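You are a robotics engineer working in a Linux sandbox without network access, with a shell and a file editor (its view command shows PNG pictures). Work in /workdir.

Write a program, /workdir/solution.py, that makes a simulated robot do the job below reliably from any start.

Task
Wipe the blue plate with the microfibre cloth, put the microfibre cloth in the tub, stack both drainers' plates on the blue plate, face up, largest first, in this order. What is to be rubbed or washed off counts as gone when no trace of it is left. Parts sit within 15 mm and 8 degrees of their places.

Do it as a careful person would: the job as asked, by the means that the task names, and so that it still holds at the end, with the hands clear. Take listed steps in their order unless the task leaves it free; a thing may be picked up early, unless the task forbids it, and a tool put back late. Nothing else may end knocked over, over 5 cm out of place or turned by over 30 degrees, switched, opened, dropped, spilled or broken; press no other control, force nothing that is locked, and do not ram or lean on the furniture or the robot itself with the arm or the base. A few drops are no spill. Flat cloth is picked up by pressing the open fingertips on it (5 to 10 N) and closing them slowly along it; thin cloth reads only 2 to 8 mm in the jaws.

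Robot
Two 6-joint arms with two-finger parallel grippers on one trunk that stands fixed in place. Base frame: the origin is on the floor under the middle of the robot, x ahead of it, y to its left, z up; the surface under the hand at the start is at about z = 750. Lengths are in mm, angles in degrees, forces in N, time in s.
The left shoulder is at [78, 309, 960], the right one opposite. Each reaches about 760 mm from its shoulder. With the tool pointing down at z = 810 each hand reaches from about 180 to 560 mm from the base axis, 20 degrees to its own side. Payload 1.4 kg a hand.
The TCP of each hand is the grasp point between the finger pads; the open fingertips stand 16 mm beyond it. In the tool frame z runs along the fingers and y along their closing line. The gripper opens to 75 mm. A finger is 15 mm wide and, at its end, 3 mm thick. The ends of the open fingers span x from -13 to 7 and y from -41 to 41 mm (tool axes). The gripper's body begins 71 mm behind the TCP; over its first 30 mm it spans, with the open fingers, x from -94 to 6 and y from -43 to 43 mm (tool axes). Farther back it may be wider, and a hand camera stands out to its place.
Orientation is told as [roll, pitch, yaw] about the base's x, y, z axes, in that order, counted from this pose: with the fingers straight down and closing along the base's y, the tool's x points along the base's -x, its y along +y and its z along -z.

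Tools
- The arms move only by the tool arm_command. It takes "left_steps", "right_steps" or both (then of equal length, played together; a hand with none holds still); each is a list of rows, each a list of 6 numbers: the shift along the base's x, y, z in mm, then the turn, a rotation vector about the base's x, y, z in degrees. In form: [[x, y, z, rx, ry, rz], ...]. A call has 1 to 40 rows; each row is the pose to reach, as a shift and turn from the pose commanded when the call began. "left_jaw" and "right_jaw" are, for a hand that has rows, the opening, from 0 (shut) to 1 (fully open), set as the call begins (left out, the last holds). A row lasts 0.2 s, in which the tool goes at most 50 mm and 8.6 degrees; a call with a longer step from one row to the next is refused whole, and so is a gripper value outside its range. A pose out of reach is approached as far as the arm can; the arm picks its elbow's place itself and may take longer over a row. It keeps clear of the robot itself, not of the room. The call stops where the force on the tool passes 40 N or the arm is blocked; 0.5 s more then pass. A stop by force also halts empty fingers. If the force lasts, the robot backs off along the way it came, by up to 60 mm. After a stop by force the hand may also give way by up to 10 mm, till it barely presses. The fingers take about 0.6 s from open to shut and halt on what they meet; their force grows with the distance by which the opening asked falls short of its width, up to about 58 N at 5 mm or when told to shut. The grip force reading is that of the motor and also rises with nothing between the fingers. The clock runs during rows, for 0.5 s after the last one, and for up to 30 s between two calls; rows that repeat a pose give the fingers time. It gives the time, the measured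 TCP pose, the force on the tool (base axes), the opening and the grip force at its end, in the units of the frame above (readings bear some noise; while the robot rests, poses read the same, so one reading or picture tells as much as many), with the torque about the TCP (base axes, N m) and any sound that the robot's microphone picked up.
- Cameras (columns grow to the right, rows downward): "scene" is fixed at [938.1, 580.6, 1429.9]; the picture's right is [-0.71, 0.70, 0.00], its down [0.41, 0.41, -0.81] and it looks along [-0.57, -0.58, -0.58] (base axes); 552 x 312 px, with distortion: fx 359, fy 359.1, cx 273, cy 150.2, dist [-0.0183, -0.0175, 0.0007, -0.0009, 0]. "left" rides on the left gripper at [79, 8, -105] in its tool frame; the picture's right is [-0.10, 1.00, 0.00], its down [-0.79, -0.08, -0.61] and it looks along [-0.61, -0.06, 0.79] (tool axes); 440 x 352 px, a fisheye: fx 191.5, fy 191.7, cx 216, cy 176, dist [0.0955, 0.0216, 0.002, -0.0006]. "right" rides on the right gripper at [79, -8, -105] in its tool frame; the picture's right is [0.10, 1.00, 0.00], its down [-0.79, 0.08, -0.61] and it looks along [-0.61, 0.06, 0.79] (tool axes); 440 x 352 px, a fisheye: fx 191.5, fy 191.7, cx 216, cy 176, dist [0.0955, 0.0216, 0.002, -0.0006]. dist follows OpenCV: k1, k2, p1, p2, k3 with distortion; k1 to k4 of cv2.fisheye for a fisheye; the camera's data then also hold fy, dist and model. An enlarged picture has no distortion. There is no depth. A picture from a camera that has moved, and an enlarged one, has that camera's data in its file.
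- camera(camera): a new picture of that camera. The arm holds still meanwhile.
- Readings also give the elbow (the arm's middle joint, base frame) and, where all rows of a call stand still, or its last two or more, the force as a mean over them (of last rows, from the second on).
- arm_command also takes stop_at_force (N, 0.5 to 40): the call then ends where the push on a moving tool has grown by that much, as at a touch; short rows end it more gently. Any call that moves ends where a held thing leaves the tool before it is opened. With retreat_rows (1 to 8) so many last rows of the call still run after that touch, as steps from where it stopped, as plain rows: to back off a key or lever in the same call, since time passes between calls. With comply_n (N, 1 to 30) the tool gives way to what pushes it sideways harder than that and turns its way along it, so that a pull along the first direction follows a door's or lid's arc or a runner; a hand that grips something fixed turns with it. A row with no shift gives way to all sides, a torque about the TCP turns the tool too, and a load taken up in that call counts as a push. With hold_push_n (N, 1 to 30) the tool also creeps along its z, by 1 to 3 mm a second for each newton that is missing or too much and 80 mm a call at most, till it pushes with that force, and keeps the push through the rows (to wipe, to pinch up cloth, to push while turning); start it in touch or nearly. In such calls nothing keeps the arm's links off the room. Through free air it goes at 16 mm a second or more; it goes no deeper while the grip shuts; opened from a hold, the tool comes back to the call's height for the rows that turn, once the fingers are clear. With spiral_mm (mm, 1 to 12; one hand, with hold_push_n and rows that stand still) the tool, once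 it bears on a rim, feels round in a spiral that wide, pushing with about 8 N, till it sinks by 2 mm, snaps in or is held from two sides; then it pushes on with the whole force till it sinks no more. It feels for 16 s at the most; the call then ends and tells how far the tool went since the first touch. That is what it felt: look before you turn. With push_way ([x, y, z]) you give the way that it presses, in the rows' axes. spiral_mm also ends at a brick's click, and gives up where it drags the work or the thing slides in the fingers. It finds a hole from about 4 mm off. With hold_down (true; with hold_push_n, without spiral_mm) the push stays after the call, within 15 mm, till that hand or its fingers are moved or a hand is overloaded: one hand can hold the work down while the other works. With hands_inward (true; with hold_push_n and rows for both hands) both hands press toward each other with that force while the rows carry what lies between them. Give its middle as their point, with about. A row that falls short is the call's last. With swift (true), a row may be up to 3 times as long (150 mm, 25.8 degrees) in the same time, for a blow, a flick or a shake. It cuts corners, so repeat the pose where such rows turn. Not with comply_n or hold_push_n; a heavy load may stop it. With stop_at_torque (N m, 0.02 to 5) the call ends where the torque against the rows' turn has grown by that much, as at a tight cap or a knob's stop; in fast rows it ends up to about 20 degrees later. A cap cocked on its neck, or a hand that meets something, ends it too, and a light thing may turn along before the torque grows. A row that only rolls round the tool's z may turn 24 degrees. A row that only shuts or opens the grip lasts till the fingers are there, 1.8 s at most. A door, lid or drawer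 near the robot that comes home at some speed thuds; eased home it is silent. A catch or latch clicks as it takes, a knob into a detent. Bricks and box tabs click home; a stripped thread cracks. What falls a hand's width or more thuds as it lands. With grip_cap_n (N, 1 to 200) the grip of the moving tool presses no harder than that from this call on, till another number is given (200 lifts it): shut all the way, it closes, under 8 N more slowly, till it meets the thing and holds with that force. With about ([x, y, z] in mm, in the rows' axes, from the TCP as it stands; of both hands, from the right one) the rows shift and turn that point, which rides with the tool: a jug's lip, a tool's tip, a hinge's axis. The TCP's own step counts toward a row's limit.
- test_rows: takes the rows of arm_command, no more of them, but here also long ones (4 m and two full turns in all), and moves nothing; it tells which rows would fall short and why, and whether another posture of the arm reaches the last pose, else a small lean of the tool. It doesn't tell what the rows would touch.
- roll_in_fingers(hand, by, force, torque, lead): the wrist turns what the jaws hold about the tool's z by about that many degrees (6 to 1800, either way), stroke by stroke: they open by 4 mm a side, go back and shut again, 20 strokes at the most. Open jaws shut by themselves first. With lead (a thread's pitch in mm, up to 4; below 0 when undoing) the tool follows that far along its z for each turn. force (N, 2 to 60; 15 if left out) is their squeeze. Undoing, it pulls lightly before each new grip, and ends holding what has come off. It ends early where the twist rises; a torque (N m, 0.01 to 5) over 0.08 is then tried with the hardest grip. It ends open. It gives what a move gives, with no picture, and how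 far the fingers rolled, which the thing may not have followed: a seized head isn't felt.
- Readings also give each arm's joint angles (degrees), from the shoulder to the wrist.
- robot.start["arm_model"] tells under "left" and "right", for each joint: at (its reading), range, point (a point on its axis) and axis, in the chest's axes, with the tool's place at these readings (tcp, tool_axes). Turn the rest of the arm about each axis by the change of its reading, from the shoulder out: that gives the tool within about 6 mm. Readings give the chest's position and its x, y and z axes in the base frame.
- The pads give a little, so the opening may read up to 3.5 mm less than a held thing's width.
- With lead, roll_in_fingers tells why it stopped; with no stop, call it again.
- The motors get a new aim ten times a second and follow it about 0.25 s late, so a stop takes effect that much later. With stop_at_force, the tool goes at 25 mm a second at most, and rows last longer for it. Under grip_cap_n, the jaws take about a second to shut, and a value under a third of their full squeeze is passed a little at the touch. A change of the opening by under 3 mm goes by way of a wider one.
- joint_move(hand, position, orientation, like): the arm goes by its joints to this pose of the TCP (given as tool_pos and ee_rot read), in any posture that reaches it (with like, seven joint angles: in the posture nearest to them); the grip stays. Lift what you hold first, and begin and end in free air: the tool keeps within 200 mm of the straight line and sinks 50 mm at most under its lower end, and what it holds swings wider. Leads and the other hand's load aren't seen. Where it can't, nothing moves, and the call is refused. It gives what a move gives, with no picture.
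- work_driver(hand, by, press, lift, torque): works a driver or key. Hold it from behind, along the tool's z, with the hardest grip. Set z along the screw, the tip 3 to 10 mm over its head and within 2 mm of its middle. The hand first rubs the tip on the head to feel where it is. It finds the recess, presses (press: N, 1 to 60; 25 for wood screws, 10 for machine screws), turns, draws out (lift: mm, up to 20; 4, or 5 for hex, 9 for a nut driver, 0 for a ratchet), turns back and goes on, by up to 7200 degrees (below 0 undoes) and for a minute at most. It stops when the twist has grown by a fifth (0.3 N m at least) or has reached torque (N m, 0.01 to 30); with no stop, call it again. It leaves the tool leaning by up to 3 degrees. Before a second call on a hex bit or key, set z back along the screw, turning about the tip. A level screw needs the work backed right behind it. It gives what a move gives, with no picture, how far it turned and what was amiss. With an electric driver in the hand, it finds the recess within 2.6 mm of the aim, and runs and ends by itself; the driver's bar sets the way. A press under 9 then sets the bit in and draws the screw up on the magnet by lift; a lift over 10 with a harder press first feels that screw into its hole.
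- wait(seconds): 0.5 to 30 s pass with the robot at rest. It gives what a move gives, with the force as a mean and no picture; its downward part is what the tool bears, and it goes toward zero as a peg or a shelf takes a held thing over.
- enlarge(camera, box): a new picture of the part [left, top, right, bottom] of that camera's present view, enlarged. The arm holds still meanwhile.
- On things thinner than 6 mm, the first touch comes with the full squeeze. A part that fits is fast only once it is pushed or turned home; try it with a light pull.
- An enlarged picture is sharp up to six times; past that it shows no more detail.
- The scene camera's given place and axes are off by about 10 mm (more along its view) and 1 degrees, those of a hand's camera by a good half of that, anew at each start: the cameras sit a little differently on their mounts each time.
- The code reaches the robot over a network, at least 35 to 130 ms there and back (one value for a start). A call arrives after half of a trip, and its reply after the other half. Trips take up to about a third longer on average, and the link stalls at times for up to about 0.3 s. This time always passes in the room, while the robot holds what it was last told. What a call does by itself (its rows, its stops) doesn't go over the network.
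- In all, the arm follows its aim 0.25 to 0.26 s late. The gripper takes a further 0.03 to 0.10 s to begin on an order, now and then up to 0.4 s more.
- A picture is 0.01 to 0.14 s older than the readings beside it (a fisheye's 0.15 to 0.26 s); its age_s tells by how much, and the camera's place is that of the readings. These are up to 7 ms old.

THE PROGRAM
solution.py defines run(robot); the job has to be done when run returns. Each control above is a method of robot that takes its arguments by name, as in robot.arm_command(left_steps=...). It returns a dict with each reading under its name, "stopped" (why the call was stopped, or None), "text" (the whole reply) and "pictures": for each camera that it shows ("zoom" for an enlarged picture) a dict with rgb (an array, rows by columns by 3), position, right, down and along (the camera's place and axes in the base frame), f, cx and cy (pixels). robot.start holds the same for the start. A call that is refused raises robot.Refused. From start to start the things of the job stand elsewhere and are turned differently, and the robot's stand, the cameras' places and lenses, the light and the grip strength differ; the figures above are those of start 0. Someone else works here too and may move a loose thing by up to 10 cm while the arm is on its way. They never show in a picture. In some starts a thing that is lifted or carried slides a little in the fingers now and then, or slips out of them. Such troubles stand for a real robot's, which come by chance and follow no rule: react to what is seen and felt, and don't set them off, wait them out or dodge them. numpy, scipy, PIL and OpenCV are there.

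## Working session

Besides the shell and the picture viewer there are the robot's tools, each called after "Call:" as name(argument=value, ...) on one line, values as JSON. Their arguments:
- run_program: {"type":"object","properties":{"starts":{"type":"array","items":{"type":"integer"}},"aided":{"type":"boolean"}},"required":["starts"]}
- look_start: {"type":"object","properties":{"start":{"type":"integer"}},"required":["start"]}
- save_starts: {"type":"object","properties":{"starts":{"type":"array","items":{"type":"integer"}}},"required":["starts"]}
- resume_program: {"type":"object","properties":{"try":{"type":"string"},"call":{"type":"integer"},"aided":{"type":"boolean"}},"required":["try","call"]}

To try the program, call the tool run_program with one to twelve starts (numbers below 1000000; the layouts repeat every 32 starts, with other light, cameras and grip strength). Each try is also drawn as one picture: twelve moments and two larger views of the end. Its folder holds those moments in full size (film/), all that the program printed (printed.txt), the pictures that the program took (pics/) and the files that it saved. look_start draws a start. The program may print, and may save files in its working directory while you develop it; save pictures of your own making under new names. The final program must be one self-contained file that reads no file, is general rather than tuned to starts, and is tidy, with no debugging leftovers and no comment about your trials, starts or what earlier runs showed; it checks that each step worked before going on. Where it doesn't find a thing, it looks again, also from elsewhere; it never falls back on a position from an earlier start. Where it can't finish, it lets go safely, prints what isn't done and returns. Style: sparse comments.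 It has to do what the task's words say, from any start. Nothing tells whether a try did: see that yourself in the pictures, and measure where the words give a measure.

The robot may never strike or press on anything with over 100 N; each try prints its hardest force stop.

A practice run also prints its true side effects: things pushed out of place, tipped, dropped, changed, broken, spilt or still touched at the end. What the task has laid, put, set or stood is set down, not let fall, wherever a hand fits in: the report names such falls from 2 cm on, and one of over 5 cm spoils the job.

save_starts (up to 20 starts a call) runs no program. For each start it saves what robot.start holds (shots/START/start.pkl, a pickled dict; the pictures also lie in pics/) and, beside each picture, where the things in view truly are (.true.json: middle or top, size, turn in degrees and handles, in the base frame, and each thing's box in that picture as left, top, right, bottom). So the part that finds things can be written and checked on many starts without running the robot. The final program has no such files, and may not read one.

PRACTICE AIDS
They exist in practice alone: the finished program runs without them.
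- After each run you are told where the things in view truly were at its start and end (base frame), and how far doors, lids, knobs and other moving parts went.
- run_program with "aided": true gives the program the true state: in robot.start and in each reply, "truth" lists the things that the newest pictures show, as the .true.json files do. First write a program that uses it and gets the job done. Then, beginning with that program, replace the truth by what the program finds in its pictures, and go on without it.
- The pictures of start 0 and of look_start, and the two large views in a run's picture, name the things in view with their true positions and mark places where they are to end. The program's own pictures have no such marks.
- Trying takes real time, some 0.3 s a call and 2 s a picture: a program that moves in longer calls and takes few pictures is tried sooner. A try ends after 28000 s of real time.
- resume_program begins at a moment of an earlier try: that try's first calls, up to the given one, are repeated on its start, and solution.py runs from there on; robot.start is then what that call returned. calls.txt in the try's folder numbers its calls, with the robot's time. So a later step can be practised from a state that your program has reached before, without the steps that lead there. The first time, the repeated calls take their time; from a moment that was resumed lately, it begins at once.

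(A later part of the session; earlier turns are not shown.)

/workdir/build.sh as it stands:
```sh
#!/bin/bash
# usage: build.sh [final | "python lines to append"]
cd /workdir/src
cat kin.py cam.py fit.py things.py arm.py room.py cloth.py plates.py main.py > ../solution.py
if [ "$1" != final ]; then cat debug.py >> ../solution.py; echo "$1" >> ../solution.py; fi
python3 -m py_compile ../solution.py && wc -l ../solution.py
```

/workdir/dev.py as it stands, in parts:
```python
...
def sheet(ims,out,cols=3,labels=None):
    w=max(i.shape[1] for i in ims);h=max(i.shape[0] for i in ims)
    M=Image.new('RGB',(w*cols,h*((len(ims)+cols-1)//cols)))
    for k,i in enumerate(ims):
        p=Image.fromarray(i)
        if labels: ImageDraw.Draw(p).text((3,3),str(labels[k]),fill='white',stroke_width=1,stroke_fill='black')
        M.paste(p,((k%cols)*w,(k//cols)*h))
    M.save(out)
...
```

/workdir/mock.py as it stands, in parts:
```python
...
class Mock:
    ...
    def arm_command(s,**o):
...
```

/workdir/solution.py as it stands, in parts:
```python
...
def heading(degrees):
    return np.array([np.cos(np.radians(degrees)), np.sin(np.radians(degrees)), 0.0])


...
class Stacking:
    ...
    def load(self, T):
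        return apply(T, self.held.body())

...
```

View /workdir/pics/a.png

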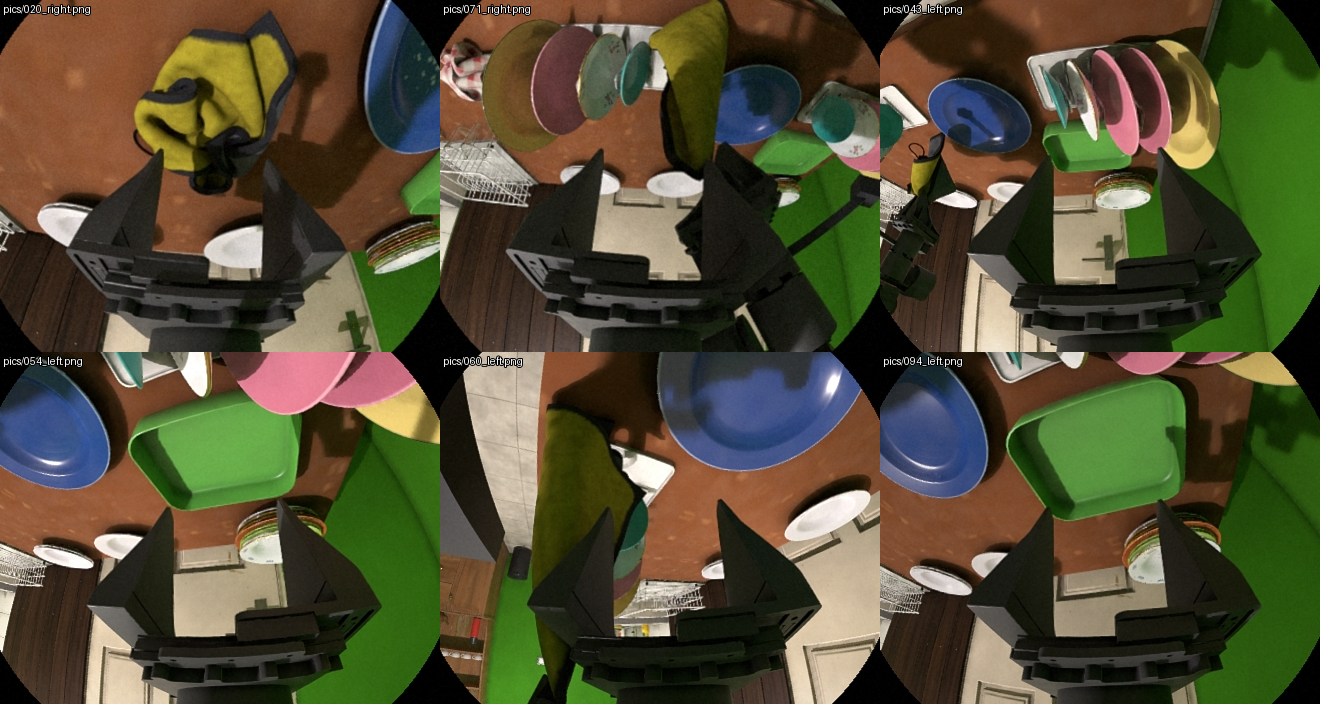

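View /workdir/pics/b.png

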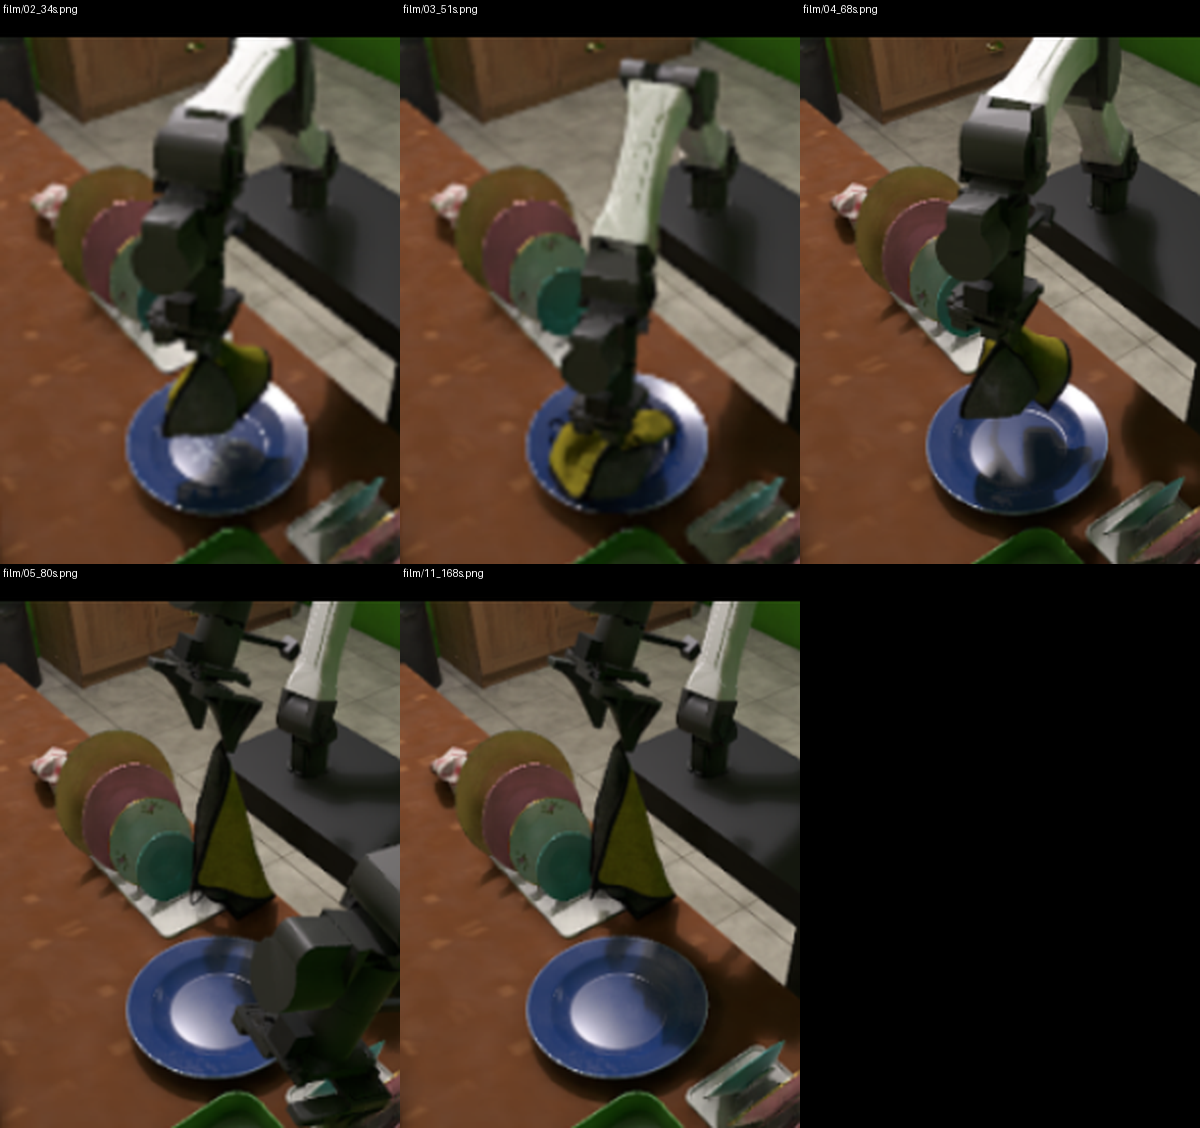

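```bash
cd /workdir && cp solution.py solution_019.py && cat src/debug.py && cat src/e_common.py | head -40 && cat dev.py | head -60 && python3 - <<'E'
import json
for n in ('047_scene','054_left','060_left','063_left','071_right','079_left','082_left'):
    j=json.load(open(f'/workdir/runs/019_start55/pics/{n}.json')); print(n,{k:j[k] for k in ('position','along')})
E
```

```text
import pickle, traceback, time as _time, functools
np.set_printoptions(precision=1, suppress=True, linewidth=200)
_LOG, _TXT, _ST = [], open('trace.txt', 'w'), dict(depth=0, calls=0, room=None, names=[])
def _say(*a):
    r = _ST['room']; t = r.arms[0].readings['time'] if r else 0
    print('%6.1f c%-3d' % (t, _ST['calls']) + ' ' * _ST['depth'], *a, file=_TXT, flush=True)
def _truth(name, near=None):
    ts = [t for t in _ST['room'].arms[0].readings.get('truth') or [] if t['name'] == name]
    if not ts: return None
    return ts[0] if near is None else min(ts, key=lambda t: np.linalg.norm(np.array(t['centre']) - near))
def _tr():
    st = _ST.get('stacking'); out = ''
    k = _ST.get('kind')
    if k is not None:
        arm = st.arm; b = _truth('blue plate')
        if st.held is not None: _ST['near'] = st.held.at(arm.T).centre
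        elif 'pick' not in _ST['names']: _ST['near'] = st.room.stack.middle + 200 * UP
        t = _truth(k.name, _ST['near'])
        if t:
            _ST['near'] = np.array(t['centre'])
            out = 'T:%s %s tilt %s' % (k.name[:5], np.array(t['centre']) - (np.array(b['centre']) * LEVEL if b else 0), t['tilt'])
    else:
        t = _truth('microfibre cloth'); b = _truth('blue plate')
        if t: out = 'T:cloth %s top %s blue %s' % (t['centre'], t.get('top_z'), b and b['centre'][:2])
    return out
def _wrap(cls, name, after=None):
    f = getattr(cls, name)
    @functools.wraps(f)
    def g(self, *a, **k):
        if cls.__name__ == 'Stacking': _ST['stacking'] = self
        if name == 'pick' and a:
            p = self.room.racks[a[0]].shapes[0]; _ST['kind'], _ST['near'] = p.kind, p.centre
        (name in ('stance', 'overview', 'has_moved', 'approach', 'sight_held')) or _say('>', name, *[getattr(x, 'side', None) or getattr(x, 'name', None) or '' for x in a]); _ST['depth'] += 1; _ST['names'].append(name)
        try:
            r = f(self, *a, **k)
            if after: _say('<', name, after(self, r, *a))
            return r
        except Exception as e:
            _say('!!', name, repr(e)); raise
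        finally:
            _ST['depth'] -= 1; _ST['names'].pop()
    setattr(cls, name, g)
_init = Room.__init__
def _i(self, robot): _init(self, robot); _ST['room'] = self
Room.__init__ = _i
_cmd = Arm.command
def _c(self, rows, jaw=None, **o):
    T0 = self.T; r = _cmd(self, rows, jaw, **o); _ST['calls'] += 1
    txt = [l for l in self.readings['text'].split('\n') if any(w in l for w in ('reach', 'sound', 'heard', 'thud', 'clear of', 'slid', 'slip'))]
    _say(self.side[0], 'n%d' % len(rows), '' if jaw is None else 'jaw%d' % jaw, 'push' if 'hold_push_n' in o else '', self.T[:3, 3].round(), 'lag', (np.array(rows[-1][:3]) - gap(T0, self.T)[:3]).round(),
         'op', self.read('opening'), 'F', np.round(self.read('contact_force')), _tr(), r or '', *txt)
    return r
Arm.command = _c
_look = Arm.look
def _l(self): _ST['calls'] += 1; v = _look(self); _ST['view'] = v; return v
Arm.look = _l
def _keep(name, view, *sets):
    d = {k: v for k, v in view.__dict__.items() if k != 'edges'}; d['clear'] = d['clear'].copy()
    _LOG.append((name, d, sets))
    with open('log.pkl', 'ab') as f: pickle.dump(_LOG[-1], f)
_fit = Fit.__init__
def _f(self, view, shapes, freedoms, screens=(), tries=3000):
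    _fit(self, view, shapes, freedoms, screens, tries)
    new = [s.at(M) for s, M in zip(shapes, self.motion())]
    name = '/'.join(_ST['names'][-2:])
    _say('fit#%d' % len(_LOG), name, '%.2f' % self.score, self.found, 'x', self.x[:9], '' if tries == 3000 else 'WIDE')
    _keep(name + ' %.2f' % self.score, view, [s.outline(60) for s in new], [s.outline(60) for s in shapes])
Fit.__init__ = _f
_patch = Room.cloth_patch
def _p(self, view, height):
    r = _patch(self, view, height)
    _say('patch#%d' % len(_LOG), None if r is None else (len(r[0]) * 9, np.average(r[0], 0, r[1])), _tr())
    _keep('patch', view, [] if r is None else [r[0][::5]]); return r
Room.cloth_patch = _p
_mag = Arm.magnify
_ov = Room.overview
def _o(self, g): _ST['calls'] += 1; return _ov(self, g)
Room.overview = _o
def _m(self, points):
    z = _mag(self, points); _ST['calls'] += 1; _say('zoom#%d' % len(_LOG)); _keep('zoom', z, [points]); return z
Arm.magnify = _m
def _stack(self, r, *a):
    s = self.room.stack.shapes
    return '%s top-under %s n %s top z %.1f %s' % (r, s[-1].centre - s[-2].centre, s[-1].normal[:2] * 57.3, s[-1].centre[2], _tr())
for _n in 'survey face mark withdraw'.split(): _wrap(Room, _n)
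for _n in 'overview has_moved'.split(): _wrap(Room, _n, lambda s, r, *a: r)
for _n in 'take wipe aside lay let_go'.split(): _wrap(Wiping, _n)
for _n in 'crumbs in_tub'.split(): _wrap(Wiping, _n, lambda s, r, *a: r)
_wrap(Room, 'stance', lambda s, r, *a: 'lean %.0f bearing %.0f' % (np.degrees(np.arccos(-r[2, 2])), azimuth(-r[:3, 0])))
for _n in 'pick place release nudge let_go'.split(): _wrap(Stacking, _n)
_wrap(Stacking, 'approach', lambda s, r, *a: r)
_wrap(Stacking, 'sight_held', lambda s, r, *a: 'centre %s slope %.1f pivot %.1f depth %.1f' % (s.held.centre, np.degrees(np.arcsin(-s.held.normal[2])), np.degrees(np.arctan2(s.held.centre[0], np.hypot(*s.held.centre[1:]))), s.held.kind.radius - np.linalg.norm(np.cross(s.held.centre, s.held.normal)) + 16))
_wrap(Stacking, 'misfit', _stack)
_run = run
def run(robot):
    try: _run(robot)
    except Exception: _say(traceback.format_exc()); print(traceback.format_exc()[-400:])

import pickle
from collections import namedtuple
Kind=namedtuple('Kind','name radius height slope depth stand')
ENAMEL=Kind('enamel plate',105,28,13,24,848.3); SNACK=Kind('snack plate',88,24,24,22,833); CAKE=Kind('cake plate',72,20,22,20,819); SAMBAL=Kind('sambal dish',55,19,25,18,803)
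RACKS={'right':[(ENAMEL,-103.2),(SNACK,-51.2),(CAKE,-0.4),(SAMBAL,49.6)],'left':[(ENAMEL,-103.8),(SNACK,-52),(SNACK,-8),(CAKE,43),(SAMBAL,93.2)]}
LOG=[]
def log(name,view,*rims):
    LOG.append((name,{k:v for k,v in view.__dict__.items() if k!='_edges'},[[(r.centre,r.normal,r.radius) for r in rs] for rs in rims])); pickle.dump(LOG,open('log.pkl','wb'))
def loose(view,turn,shift,which=None):
    return [(spin(turn*e,view.T[:3,3]),which) for e in np.eye(3)]+[(slide(shift*e),which) for e in np.eye(3)]
def rack_axes(rim):
    w=unit(np.cross(UP,rim.normal)); w=w*np.sign(w[0]); u=np.cross(rim.normal,w); return w,u*np.sign(u[2])
def grasp(arm,rim,kind,e):
    s=np.radians(kind.slope); wall=e*np.cos(s)+rim.normal*np.sin(s); m=rim.normal*np.cos(s)-e*np.sin(s)
    return frame(-wall,m*arm.sign,rim.centre+rim.radius*e-wall*(kind.depth-16))@pose(np.eye(3),[1,0,0])
def rim_frame(rim,toward):
    return frame(rim.normal,toward-rim.centre,rim.centre)
def show(arm,name,pl):
    t=min([t for t in arm.readings['truth'] if t['name']==name],key=lambda t:np.linalg.norm(np.array(t['centre'])-pl))
    return t['centre'],t['tilt'],t['yaw']
import pickle,sys,json,glob,time,os
import numpy as np
from PIL import Image, ImageDraw
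np.set_printoptions(precision=1,suppress=True,linewidth=170)
PARTS=os.environ.get('PARTS','kin cam fit things arm').split()
for _p in PARTS: exec(compile(open(f'/workdir/src/{_p}.py').read(),_p,'exec'),globals())
def start(s): return pickle.load(open(f'/workdir/shots/{s}/start.pkl','rb'))
def chains(d):
    chest=pose(np.array(d['chest axes']).T,d['chest position'])
    return {s:Chain(d['arm_model'][s],chest) for s in ('left','right')}
def truth(s):
    T={}
    for c in ('scene','left','right'):
        for t in json.load(open(f'/workdir/shots/{s}/pics/000_{c}.true.json'))['things']:
            T[(t['name'],tuple(t.get('centre',t.get('top'))))]=t
    return list(T.values())
def tool_of(d,side):
    return pose(Rotation.from_euler('xyz',d[side+'_ee_rot'],degrees=True).as_matrix()@TOOL_DOWN,d[side+'_tool_pos'])
def true_rims(tr):
    out=[]
    dr=[t for t in tr if t['name']=='plate drainer']
    for t in tr:
        if t['name'] in('blue plate','enamel plate','snack plate','cake plate','sambal dish'):
            if t['tilt']>40:
                d=min(dr,key=lambda d:abs(d['centre'][1]-t['centre'][1]))
                n=heading(d['yaw'])*np.sin(np.radians(70))+UP*np.cos(np.radians(70))
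            else: n=UP
            r=Rim(np.array(t['centre'])+n*(t['size'][2]/2-1.5),n,t['size'][0]/2-0.5); r.name=t['name']; out.append(r)
    return out
def loadpic(path):
    p=json.load(open(path[:-4]+'.json')); p['rgb']=np.array(Image.open(path).convert('RGB')); return p
def draw(view,rims,scale=2,cols=((255,255,0),(0,255,255),(255,0,255),(0,255,0)),img=None,mask=True):
    im=view.rgb.copy()
    if mask: im[~view.clear]=im[~view.clear]//2+np.array([40,0,0],np.uint8)
    im=cv2.resize(im,None,fx=scale,fy=scale,interpolation=cv2.INTER_CUBIC)
    for rs,c in zip(rims,cols):
        for r in rs:
            for u,v in view.project(r.points(60)):
                if abs(u)<5000 and abs(v)<5000: cv2.circle(im,(int((u+.5)*scale),int((v+.5)*scale)),1,c,-1)
    return im
def sheet(ims,out,cols=3,labels=None):
    w=max(i.shape[1] for i in ims);h=max(i.shape[0] for i in ims)
    M=Image.new('RGB',(w*cols,h*((len(ims)+cols-1)//cols)))
    for k,i in enumerate(ims):
        p=Image.fromarray(i)
        if labels: ImageDraw.Draw(p).text((3,3),str(labels[k]),fill='white',stroke_width=1,stroke_fill='black')
        M.paste(p,((k%cols)*w,(k//cols)*h))
    M.save(out)
def kabsch(A,B):
    a,b=A.mean(0),B.mean(0); R=Rotation.align_vectors(B-b,A-a)[0].as_matrix(); return pose(R,b-R@a)
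047_scene {'position': [794.9, 497.7, 1568.5], 'along': [-0.4216, -0.5506, -0.7205]}
054_left {'position': [387.1, 250.7, 993.9], 'along': [0.8625, -0.2367, -0.4471]}
060_left {'position': [290.1, -35.8, 977.3], 'along': [0.4084, -0.777, -0.479]}
063_left {'position': [290.2, -35.8, 977.1], 'along': [0.4082, -0.777, -0.4793]}
071_right {'position': [160.7, -259.4, 1093.0], 'along': [0.8939, 0.066, -0.4435]}
079_left {'position': [313.1, -84.4, 927.0], 'along': [0.4646, -0.8603, -0.2098]}
082_left {'position': [313.1, -84.4, 927.0], 'along': [0.4645, -0.8603, -0.2097]}
```

```bash
cd /workdir && cat > x1.py <<'E'
def run(robot):
    readings = dict(robot.start); readings.setdefault('chest axes', np.eye(3).tolist())
    print(list(robot.start))
    def show(tag, r):
        t = [t for t in r.get('truth') or [] if t['name'] == 'microfibre cloth']
        print(tag, r.get('time'), r.get('right_tool_pos'), r.get('right_ee_rot'), r.get('right_opening'), r.get('right_contact_force'), t and {k: t[0][k] for k in t[0] if k in ('centre', 'corners', 'top_z')})
    def pics(tag):
        show(tag, robot.camera(camera='right'))
        robot.enlarge(camera='right', box=[130, 60, 330, 220])
        robot.enlarge(camera='scene', box=[190, 20, 350, 180])
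    show('start', robot.start)
    pics('open')
    show('up', robot.arm_command(right_steps=[[0, 0, 15 * k, 0, 0, 0] for k in range(1, 5)]))
    pics('60')
    show('up', robot.arm_command(right_steps=[[0, 0, 20 * k, 0, 0, 0] for k in range(1, 5)]))
    pics('140')
E
./build.sh final; cat x1.py >> solution.py
```

```text
1369 ../solution.py
```

Call:
resume_program(try="019_start55", call=40, aided=true)

```text
start 55: the program ran to its end; ended at 76 s after 11 calls; force stops 0; side effects: cloth is still touched; picture: runs/020_start55/film.png
truly, at the start (base frame, mm): microfibre cloth middle [577.0, -271.0, 767.0], its own corners [[469.0, -238.0, 756.0], [576.0, -273.0, 753.0], [626.0, -313.0, 753.0], [579.0, -275.0, 791.0]], 31% lying open; blue plate middle [440.0, -40.0, 765.0], turned -90.0 degrees; cloth tub top [585.0, 200.0, 754.0], turned -90.0 degrees; enamel plate middle [390.0, 363.0, 848.0], turned -65.0 degrees; enamel plate middle [352.0, -444.0, 848.0], turned 114.0 degrees; snack plate middle [390.0, 311.0, 833.0], turned -65.0 degrees; snack plate middle [390.0, 267.0, 833.0], turned -65.0 degrees; snack plate middle [353.0, -392.0, 833.0], turned 114.0 degrees; cake plate middle [390.0, 216.0, 819.0], turned -65.0 degrees; cake plate middle [354.0, -341.0, 819.0], turned 114.0 degrees; sambal dish middle [390.0, 166.0, 803.0], turned -65.0 degrees; sambal dish middle [355.0, -291.0, 803.0], turned 113.0 degrees; plate drainer middle [390.0, 260.0, 828.0], turned -90.0 degrees; plate drainer middle [354.0, -340.0, 828.0], turned 89.0 degrees
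truly, at the end (base frame, mm): microfibre cloth middle [419.0, -43.0, 813.0], its own corners [[364.0, -18.0, 768.0], [416.0, -50.0, 808.0], [435.0, -121.0, 769.0], [411.0, -34.0, 946.0]], 20% lying open; blue plate middle [440.0, -40.0, 765.0], turned -90.0 degrees; cloth tub top [585.0, 200.0, 754.0], turned -90.0 degrees; enamel plate middle [390.0, 363.0, 848.0], turned -65.0 degrees; enamel plate middle [352.0, -444.0, 848.0], turned 114.0 degrees; snack plate middle [390.0, 311.0, 833.0], turned -65.0 degrees; snack plate middle [390.0, 267.0, 833.0], turned -65.0 degrees; snack plate middle [353.0, -392.0, 833.0], turned 114.0 degrees; cake plate middle [390.0, 216.0, 819.0], turned -65.0 degrees; cake plate middle [354.0, -341.0, 819.0], turned 114.0 degrees; sambal dish middle [390.0, 166.0, 803.0], turned -65.0 degrees; sambal dish middle [355.0, -291.0, 803.0], turned 113.0 degrees; hanging loop middle [414.0, -109.0, 767.0]; plate drainer middle [390.0, 260.0, 828.0], turned -90.0 degrees; tub middle [585.0, 200.0, 772.0], turned -90.0 degrees; plate drainer middle [354.0, -340.0, 828.0], turned 89.0 degrees
['stopped', 'text', 'time', 'left_tool_pos', 'left_ee_rot', 'left_contact_force', 'left_mean force', 'left_torque', 'left_opening', 'left_finger_force', 'left_joint angles', 'left_elbow', 'right_tool_pos', 'right_ee_rot', 'right_contact_force', 'right_mean force', 'right_torque', 'right_opening', 'right_finger_force', 'right_joint angles', 'right_elbow', "right joints allow a turn about the tool's z of", 'chest position', 'chest axes', 'truth', 'pictures', 'arm_model']
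start 72.0 [430.2, -38.0, 812.0] [0.1, -6.4, 36.7] 75.0 [-0.9, -1.1, 1.1] {'centre': [435.0, -40.0, 780.0], 'corners': [[522.0, -26.0, 779.0], [472.0, 32.0, 769.0], [354.0, -53.0, 781.0], [437.0, -123.0, 770.0]], 'top_z': 822.0}
open None None None None None {'centre': [435.0, -40.0, 780.0], 'corners': [[522.0, -26.0, 779.0], [472.0, 32.0, 769.0], [354.0, -53.0, 781.0], [437.0, -123.0, 770.0]], 'top_z': 822.0}
up 73.9 [425.8, -42.0, 853.0] [0.2, -4.2, 36.8] 75.0 [-1.0, -1.7, -2.2] {'centre': [434.0, -43.0, 784.0], 'corners': [[516.0, -43.0, 774.0], [461.0, 27.0, 783.0], [360.0, -9.0, 784.0], [438.0, -123.0, 770.0]], 'top_z': 851.0}
60 None None None None None {'centre': [433.0, -42.0, 784.0], 'corners': [[516.0, -43.0, 775.0], [461.0, 27.0, 783.0], [360.0, -9.0, 783.0], [438.0, -123.0, 770.0]], 'top_z': 851.0}
up 75.8 [428.3, -42.6, 948.3] [0.1, -6.2, 36.7] 75.0 [-7.1, -5.0, -3.1] {'centre': [419.0, -42.0, 813.0], 'corners': [[464.0, -30.0, 814.0], [385.0, 17.0, 809.0], [338.0, -33.0, 817.0], [435.0, -121.0, 769.0]], 'top_z': 946.0}
140 None None None None None {'centre': [420.0, -43.0, 813.0], 'corners': [[471.0, -93.0, 774.0], [386.0, 17.0, 808.0], [337.0, -32.0, 816.0], [435.0, -121.0, 769.0]], 'top_z': 947.0}
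```

```bash
cd /workdir && cat > rp.py <<'E'
import sys,glob,numpy as np
from PIL import Image
from dev import sheet
fs=[f for f in sorted(glob.glob(f'runs/{sys.argv[1]}/pics/*.png')) if len(sys.argv)<4 or any(k in f for k in sys.argv[3].split(','))]
fs=[f for f in fs if '/000_' not in f]
ims=[]
for f in fs:
    im=Image.open(f).convert('RGB'); s=min(420/im.size[0],380/im.size[1]); ims.append(np.array(im.resize((int(im.size[0]*s),int(im.size[1]*s)),Image.LANCZOS)))
sheet(ims,'pics/a.png',int(sys.argv[2]),[f.split('/')[-1] for f in fs])
E
python3 rp.py 020_start55 3
```

```text
(no output)
```

View /workdir/pics/a.png

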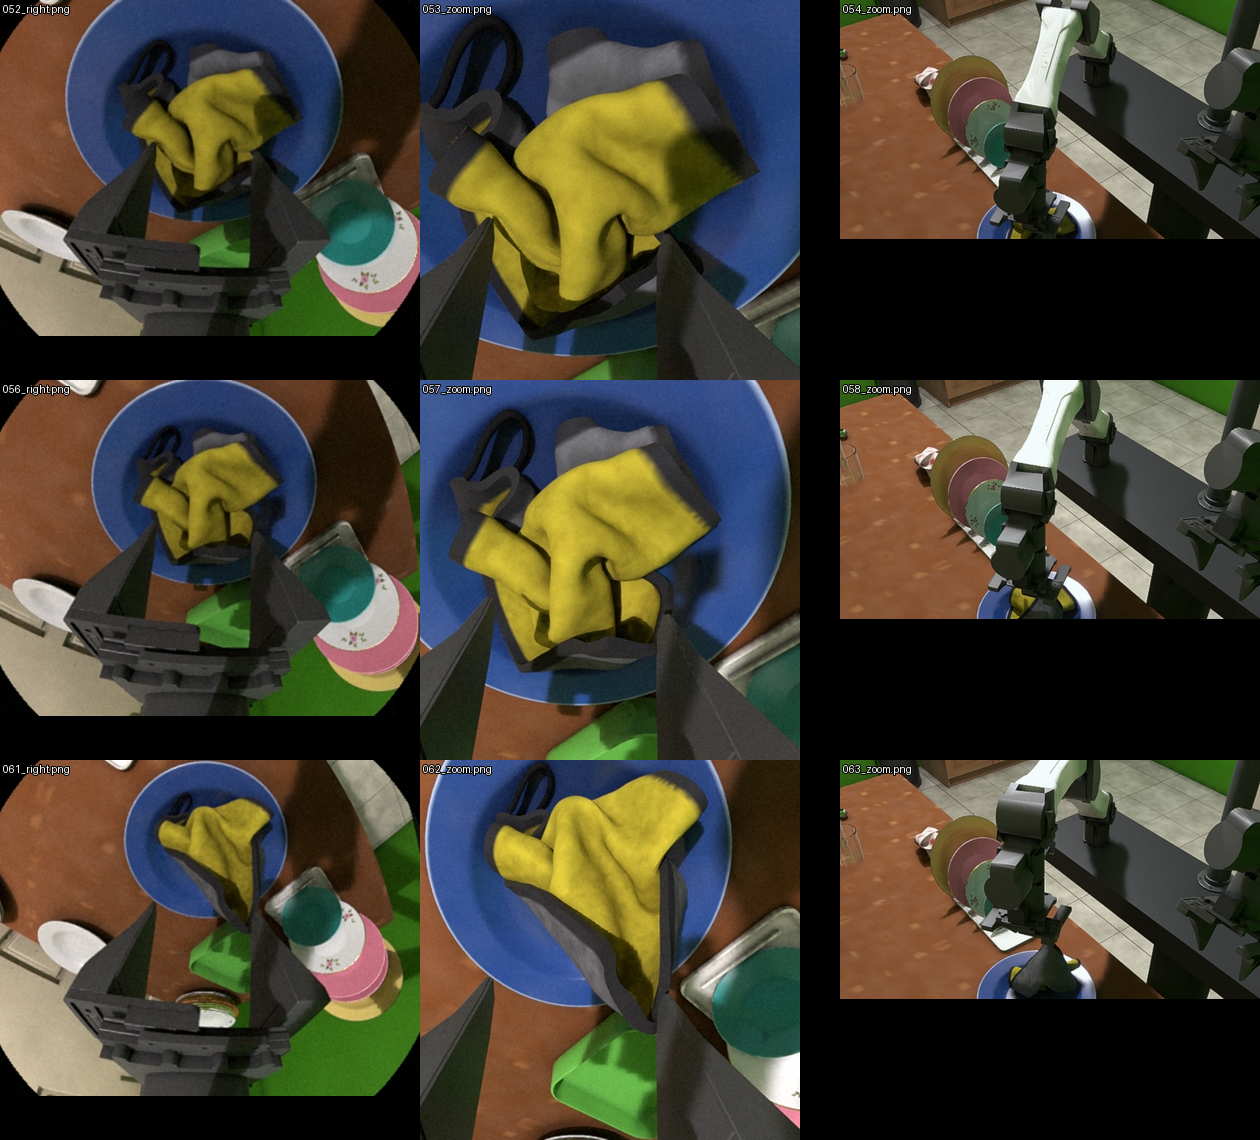

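```bash
cd /workdir && cat > x1.py <<'E'
def run(robot):
    def show(tag, r):
        r2 = robot.camera(camera='right')
        t = [t for t in r2.get('truth') or [] if t['name'] == 'microfibre cloth']
        print(tag, r.get('time'), r.get('right_tool_pos'), r.get('right_opening'), r['stopped'], t and (t[0]['centre'], t[0]['top_z']))
        return t and t[0]['top_z'] < 850
    Z = [0] * 6
    def up(d, n): return [[0, 0, d * k / n, 0, 0, 0] for k in range(1, n + 1)]
    show('up', robot.arm_command(right_steps=up(110, 6)))
    tests = {
      'jaws': lambda: (robot.arm_command(right_steps=[Z] * 3, right_jaw=0.3), robot.arm_command(right_steps=[Z] * 3, right_jaw=1))[1],
      'roll': lambda: robot.arm_command(right_steps=[[0, 0, 0, 0, 0, a] for a in (8, 16, 24, 16, 8, 0, -8, -16, -24, -16, -8, 0)]),
      'shake z': lambda: robot.arm_command(right_steps=[[0, 0, z, 0, 0, 0] for z in (45, 0, 45, 0, 45, 0)]),
      'shake x': lambda: robot.arm_command(right_steps=[[z, 0, 0, 0, 0, 0] for z in (24, -24, 24, -24, 24, 0)]),
      'shake y': lambda: robot.arm_command(right_steps=[[0, z, 0, 0, 0, 0] for z in (24, -24, 24, -24, 24, 0)]),
      'swift z': lambda: robot.arm_command(right_steps=[[0, 0, z, 0, 0, 0] for z in (120, 120, 0, 0, 120, 120, 0, 0)], swift=True),
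      'shut': lambda: (robot.arm_command(right_steps=[Z] * 3, right_jaw=0), robot.arm_command(right_steps=[Z] * 3, right_jaw=1))[1],
    }
    for name in ORDER:
        if show(name, tests[name]()): break
    robot.enlarge(camera='right', box=[200, 110, 300, 200])
ORDER = ['jaws', 'roll', 'shake z', 'shake x', 'shake y', 'swift z', 'shut']
E
./build.sh final; cat x1.py >> solution.py
```

```text
1369 ../solution.py
```

Call:
resume_program(try="019_start55", call=40, aided=true)

```text
start 55: the program ran to its end; ended at 88 s after 19 calls; force stops 0; side effects: cloth is still touched; picture: runs/021_start55/film.png
truly, at the start (base frame, mm): microfibre cloth middle [577.0, -271.0, 767.0], its own corners [[469.0, -238.0, 756.0], [576.0, -273.0, 753.0], [626.0, -313.0, 753.0], [579.0, -275.0, 791.0]], 31% lying open; blue plate middle [440.0, -40.0, 765.0], turned -90.0 degrees; cloth tub top [585.0, 200.0, 754.0], turned -90.0 degrees; enamel plate middle [390.0, 363.0, 848.0], turned -65.0 degrees; enamel plate middle [352.0, -444.0, 848.0], turned 114.0 degrees; snack plate middle [390.0, 311.0, 833.0], turned -65.0 degrees; snack plate middle [390.0, 267.0, 833.0], turned -65.0 degrees; snack plate middle [353.0, -392.0, 833.0], turned 114.0 degrees; cake plate middle [390.0, 216.0, 819.0], turned -65.0 degrees; cake plate middle [354.0, -341.0, 819.0], turned 114.0 degrees; sambal dish middle [390.0, 166.0, 803.0], turned -65.0 degrees; sambal dish middle [355.0, -291.0, 803.0], turned 113.0 degrees; plate drainer middle [390.0, 260.0, 828.0], turned -90.0 degrees; plate drainer middle [354.0, -340.0, 828.0], turned 89.0 degrees
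truly, at the end (base frame, mm): microfibre cloth middle [420.0, -34.0, 807.0], its own corners [[363.0, -45.0, 773.0], [419.0, -34.0, 801.0], [434.0, -118.0, 767.0], [401.0, -26.0, 938.0]], 23% lying open; blue plate middle [440.0, -40.0, 765.0], turned -90.0 degrees; cloth tub top [585.0, 200.0, 754.0], turned -90.0 degrees; enamel plate middle [390.0, 363.0, 848.0], turned -65.0 degrees; enamel plate middle [352.0, -444.0, 848.0], turned 114.0 degrees; snack plate middle [390.0, 311.0, 833.0], turned -65.0 degrees; snack plate middle [390.0, 267.0, 833.0], turned -65.0 degrees; snack plate middle [353.0, -392.0, 833.0], turned 114.0 degrees; cake plate middle [390.0, 216.0, 819.0], turned -65.0 degrees; cake plate middle [354.0, -341.0, 819.0], turned 114.0 degrees; sambal dish middle [390.0, 166.0, 803.0], turned -65.0 degrees; sambal dish middle [355.0, -291.0, 803.0], turned 113.0 degrees; hanging loop middle [414.0, -107.0, 767.0]; plate drainer middle [390.0, 260.0, 828.0], turned -90.0 degrees; tub middle [585.0, 200.0, 772.0], turned -90.0 degrees; plate drainer middle [354.0, -340.0, 828.0], turned 89.0 degrees
up 73.9 [426.0, -42.9, 902.4] 75.0 None ([429.0, -47.0, 798.0], 896.0)
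jaws 77.3 [427.1, -41.7, 906.8] 75.0 None ([429.0, -47.0, 799.0], 898.0)
roll 80.5 [427.4, -42.9, 907.7] 75.0 None ([428.0, -43.0, 798.0], 898.0)
shake z 81.5 [428.9, -39.1, 955.3] 75.0 None ([419.0, -38.0, 813.0], 950.0)
shake x 82.4 [429.9, -38.8, 952.1] 75.0 None ([419.0, -37.0, 811.0], 946.0)
shake y 83.5 [431.4, -36.2, 947.4] 75.0 None ([421.0, -35.0, 807.0], 938.0)
swift z 84.5 [430.9, -36.5, 946.8] 75.0 None ([421.0, -35.0, 807.0], 938.0)
shut 87.9 [429.3, -36.1, 947.1] 75.0 None ([420.0, -34.0, 807.0], 938.0)
```

```bash
cd /workdir && python3 rp.py 021_start55 3 zoom
```

```text
(no output)
```

View /workdir/pics/a.png

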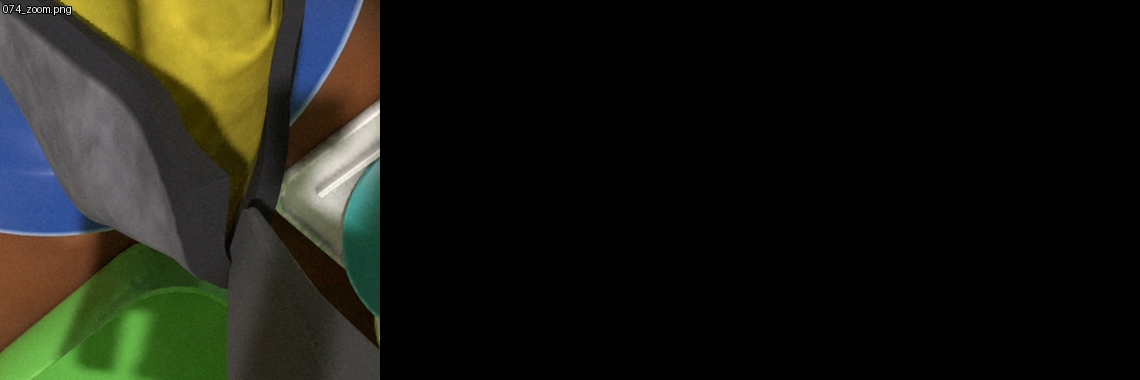

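```bash
cd /workdir && cat > x1.py <<'E'
def run(robot):
    def show(tag, r):
        r2 = robot.camera(camera='right')
        t = [t for t in r2.get('truth') or [] if t['name'] == 'microfibre cloth']
        print(tag, r.get('time'), r.get('right_tool_pos'), r.get('right_opening'), r['stopped'], t and (t[0]['centre'], t[0]['top_z']), [l for l in r['text'].split('\n') if 'short' in l or 'reach' in l])
        return t and t[0]['top_z'] < 850
    Z = [0] * 6
    ax = heading(36.7 - 90)
    show('up', robot.arm_command(right_steps=[[0, 0, 100 * k / 6, *(ax * 22 * k / 6)] for k in range(1, 7)]))
    tests = {
      'shake z': lambda: robot.arm_command(right_steps=[[0, 0, z, 0, 0, 0] for z in (45, 0, 45, 0, 45, 0)]),
      'shake x': lambda: robot.arm_command(right_steps=[[z, 0, 0, 0, 0, 0] for z in (24, -24, 24, -24, 24, 0)]),
      'shake y': lambda: robot.arm_command(right_steps=[[0, z, 0, 0, 0, 0] for z in (24, -24, 24, -24, 24, 0)]),
      'swift z': lambda: robot.arm_command(right_steps=[[0, 0, z, 0, 0, 0] for z in (120, 120, 0, 0, 120, 120, 0, 0)], swift=True),
      'swift y': lambda: robot.arm_command(right_steps=[[0, z, 0, 0, 0, 0] for z in (60, 60, -60, -60, 60, 60, -60, -60, 0)], swift=True),
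    }
    for name in ORDER:
        if show(name, tests[name]()): break
    robot.enlarge(camera='right', box=[200, 110, 300, 200])
ORDER = ['shake z', 'shake x', 'shake y', 'swift z', 'swift y']
E
./build.sh final; cat x1.py >> solution.py
```

```text
1369 ../solution.py
```

Call:
resume_program(try="019_start55", call=40, aided=true)

```text
start 55: the program ran to its end; ended at 85 s after 13 calls; force stops 0; side effects: cloth is still touched; picture: runs/022_start55/film.png
truly, at the start (base frame, mm): microfibre cloth middle [577.0, -271.0, 767.0], its own corners [[469.0, -238.0, 756.0], [576.0, -273.0, 753.0], [626.0, -313.0, 753.0], [579.0, -275.0, 791.0]], 31% lying open; blue plate middle [440.0, -40.0, 765.0], turned -90.0 degrees; cloth tub top [585.0, 200.0, 754.0], turned -90.0 degrees; enamel plate middle [390.0, 363.0, 848.0], turned -65.0 degrees; enamel plate middle [352.0, -444.0, 848.0], turned 114.0 degrees; snack plate middle [390.0, 311.0, 833.0], turned -65.0 degrees; snack plate middle [390.0, 267.0, 833.0], turned -65.0 degrees; snack plate middle [353.0, -392.0, 833.0], turned 114.0 degrees; cake plate middle [390.0, 216.0, 819.0], turned -65.0 degrees; cake plate middle [354.0, -341.0, 819.0], turned 114.0 degrees; sambal dish middle [390.0, 166.0, 803.0], turned -65.0 degrees; sambal dish middle [355.0, -291.0, 803.0], turned 113.0 degrees; plate drainer middle [390.0, 260.0, 828.0], turned -90.0 degrees; plate drainer middle [354.0, -340.0, 828.0], turned 89.0 degrees
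truly, at the end (base frame, mm): microfibre cloth middle [417.0, 12.0, 790.0], its own corners [[316.0, -8.0, 783.0], [465.0, 25.0, 763.0], [403.0, -57.0, 783.0], [409.0, -31.0, 905.0]], 29% lying open; blue plate middle [440.0, -40.0, 765.0], turned -90.0 degrees; cloth tub top [585.0, 200.0, 754.0], turned -90.0 degrees; enamel plate middle [390.0, 363.0, 848.0], turned -65.0 degrees; enamel plate middle [352.0, -444.0, 848.0], turned 114.0 degrees; snack plate middle [390.0, 311.0, 833.0], turned -65.0 degrees; snack plate middle [390.0, 267.0, 833.0], turned -65.0 degrees; snack plate middle [353.0, -392.0, 833.0], turned 114.0 degrees; cake plate middle [390.0, 216.0, 819.0], turned -65.0 degrees; cake plate middle [354.0, -341.0, 819.0], turned 114.0 degrees; sambal dish middle [390.0, 166.0, 803.0], turned -65.0 degrees; sambal dish middle [355.0, -291.0, 803.0], turned 113.0 degrees; hanging loop middle [400.0, -76.0, 770.0]; plate drainer middle [390.0, 260.0, 828.0], turned -90.0 degrees; tub middle [585.0, 200.0, 772.0], turned -90.0 degrees; plate drainer middle [354.0, -340.0, 828.0], turned 89.0 degrees
up 73.9 [426.7, -40.6, 898.5] 75.0 None ([429.0, -45.0, 797.0], 895.0) []
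shake z 75.8 [427.8, -41.1, 908.4] 75.0 None ([427.0, -42.0, 798.0], 906.0) []
shake x 77.8 [427.1, -41.4, 896.9] 75.0 None ([427.0, -39.0, 792.0], 891.0) []
shake y 79.8 [424.4, -37.4, 897.7] 75.0 None ([426.0, -38.0, 792.0], 893.0) []
swift z 82.2 [425.7, -32.5, 901.0] 75.0 None ([416.0, 14.0, 789.0], 900.0) []
swift y 84.8 [428.4, -41.3, 904.2] 75.0 None ([417.0, 12.0, 790.0], 905.0) []
```

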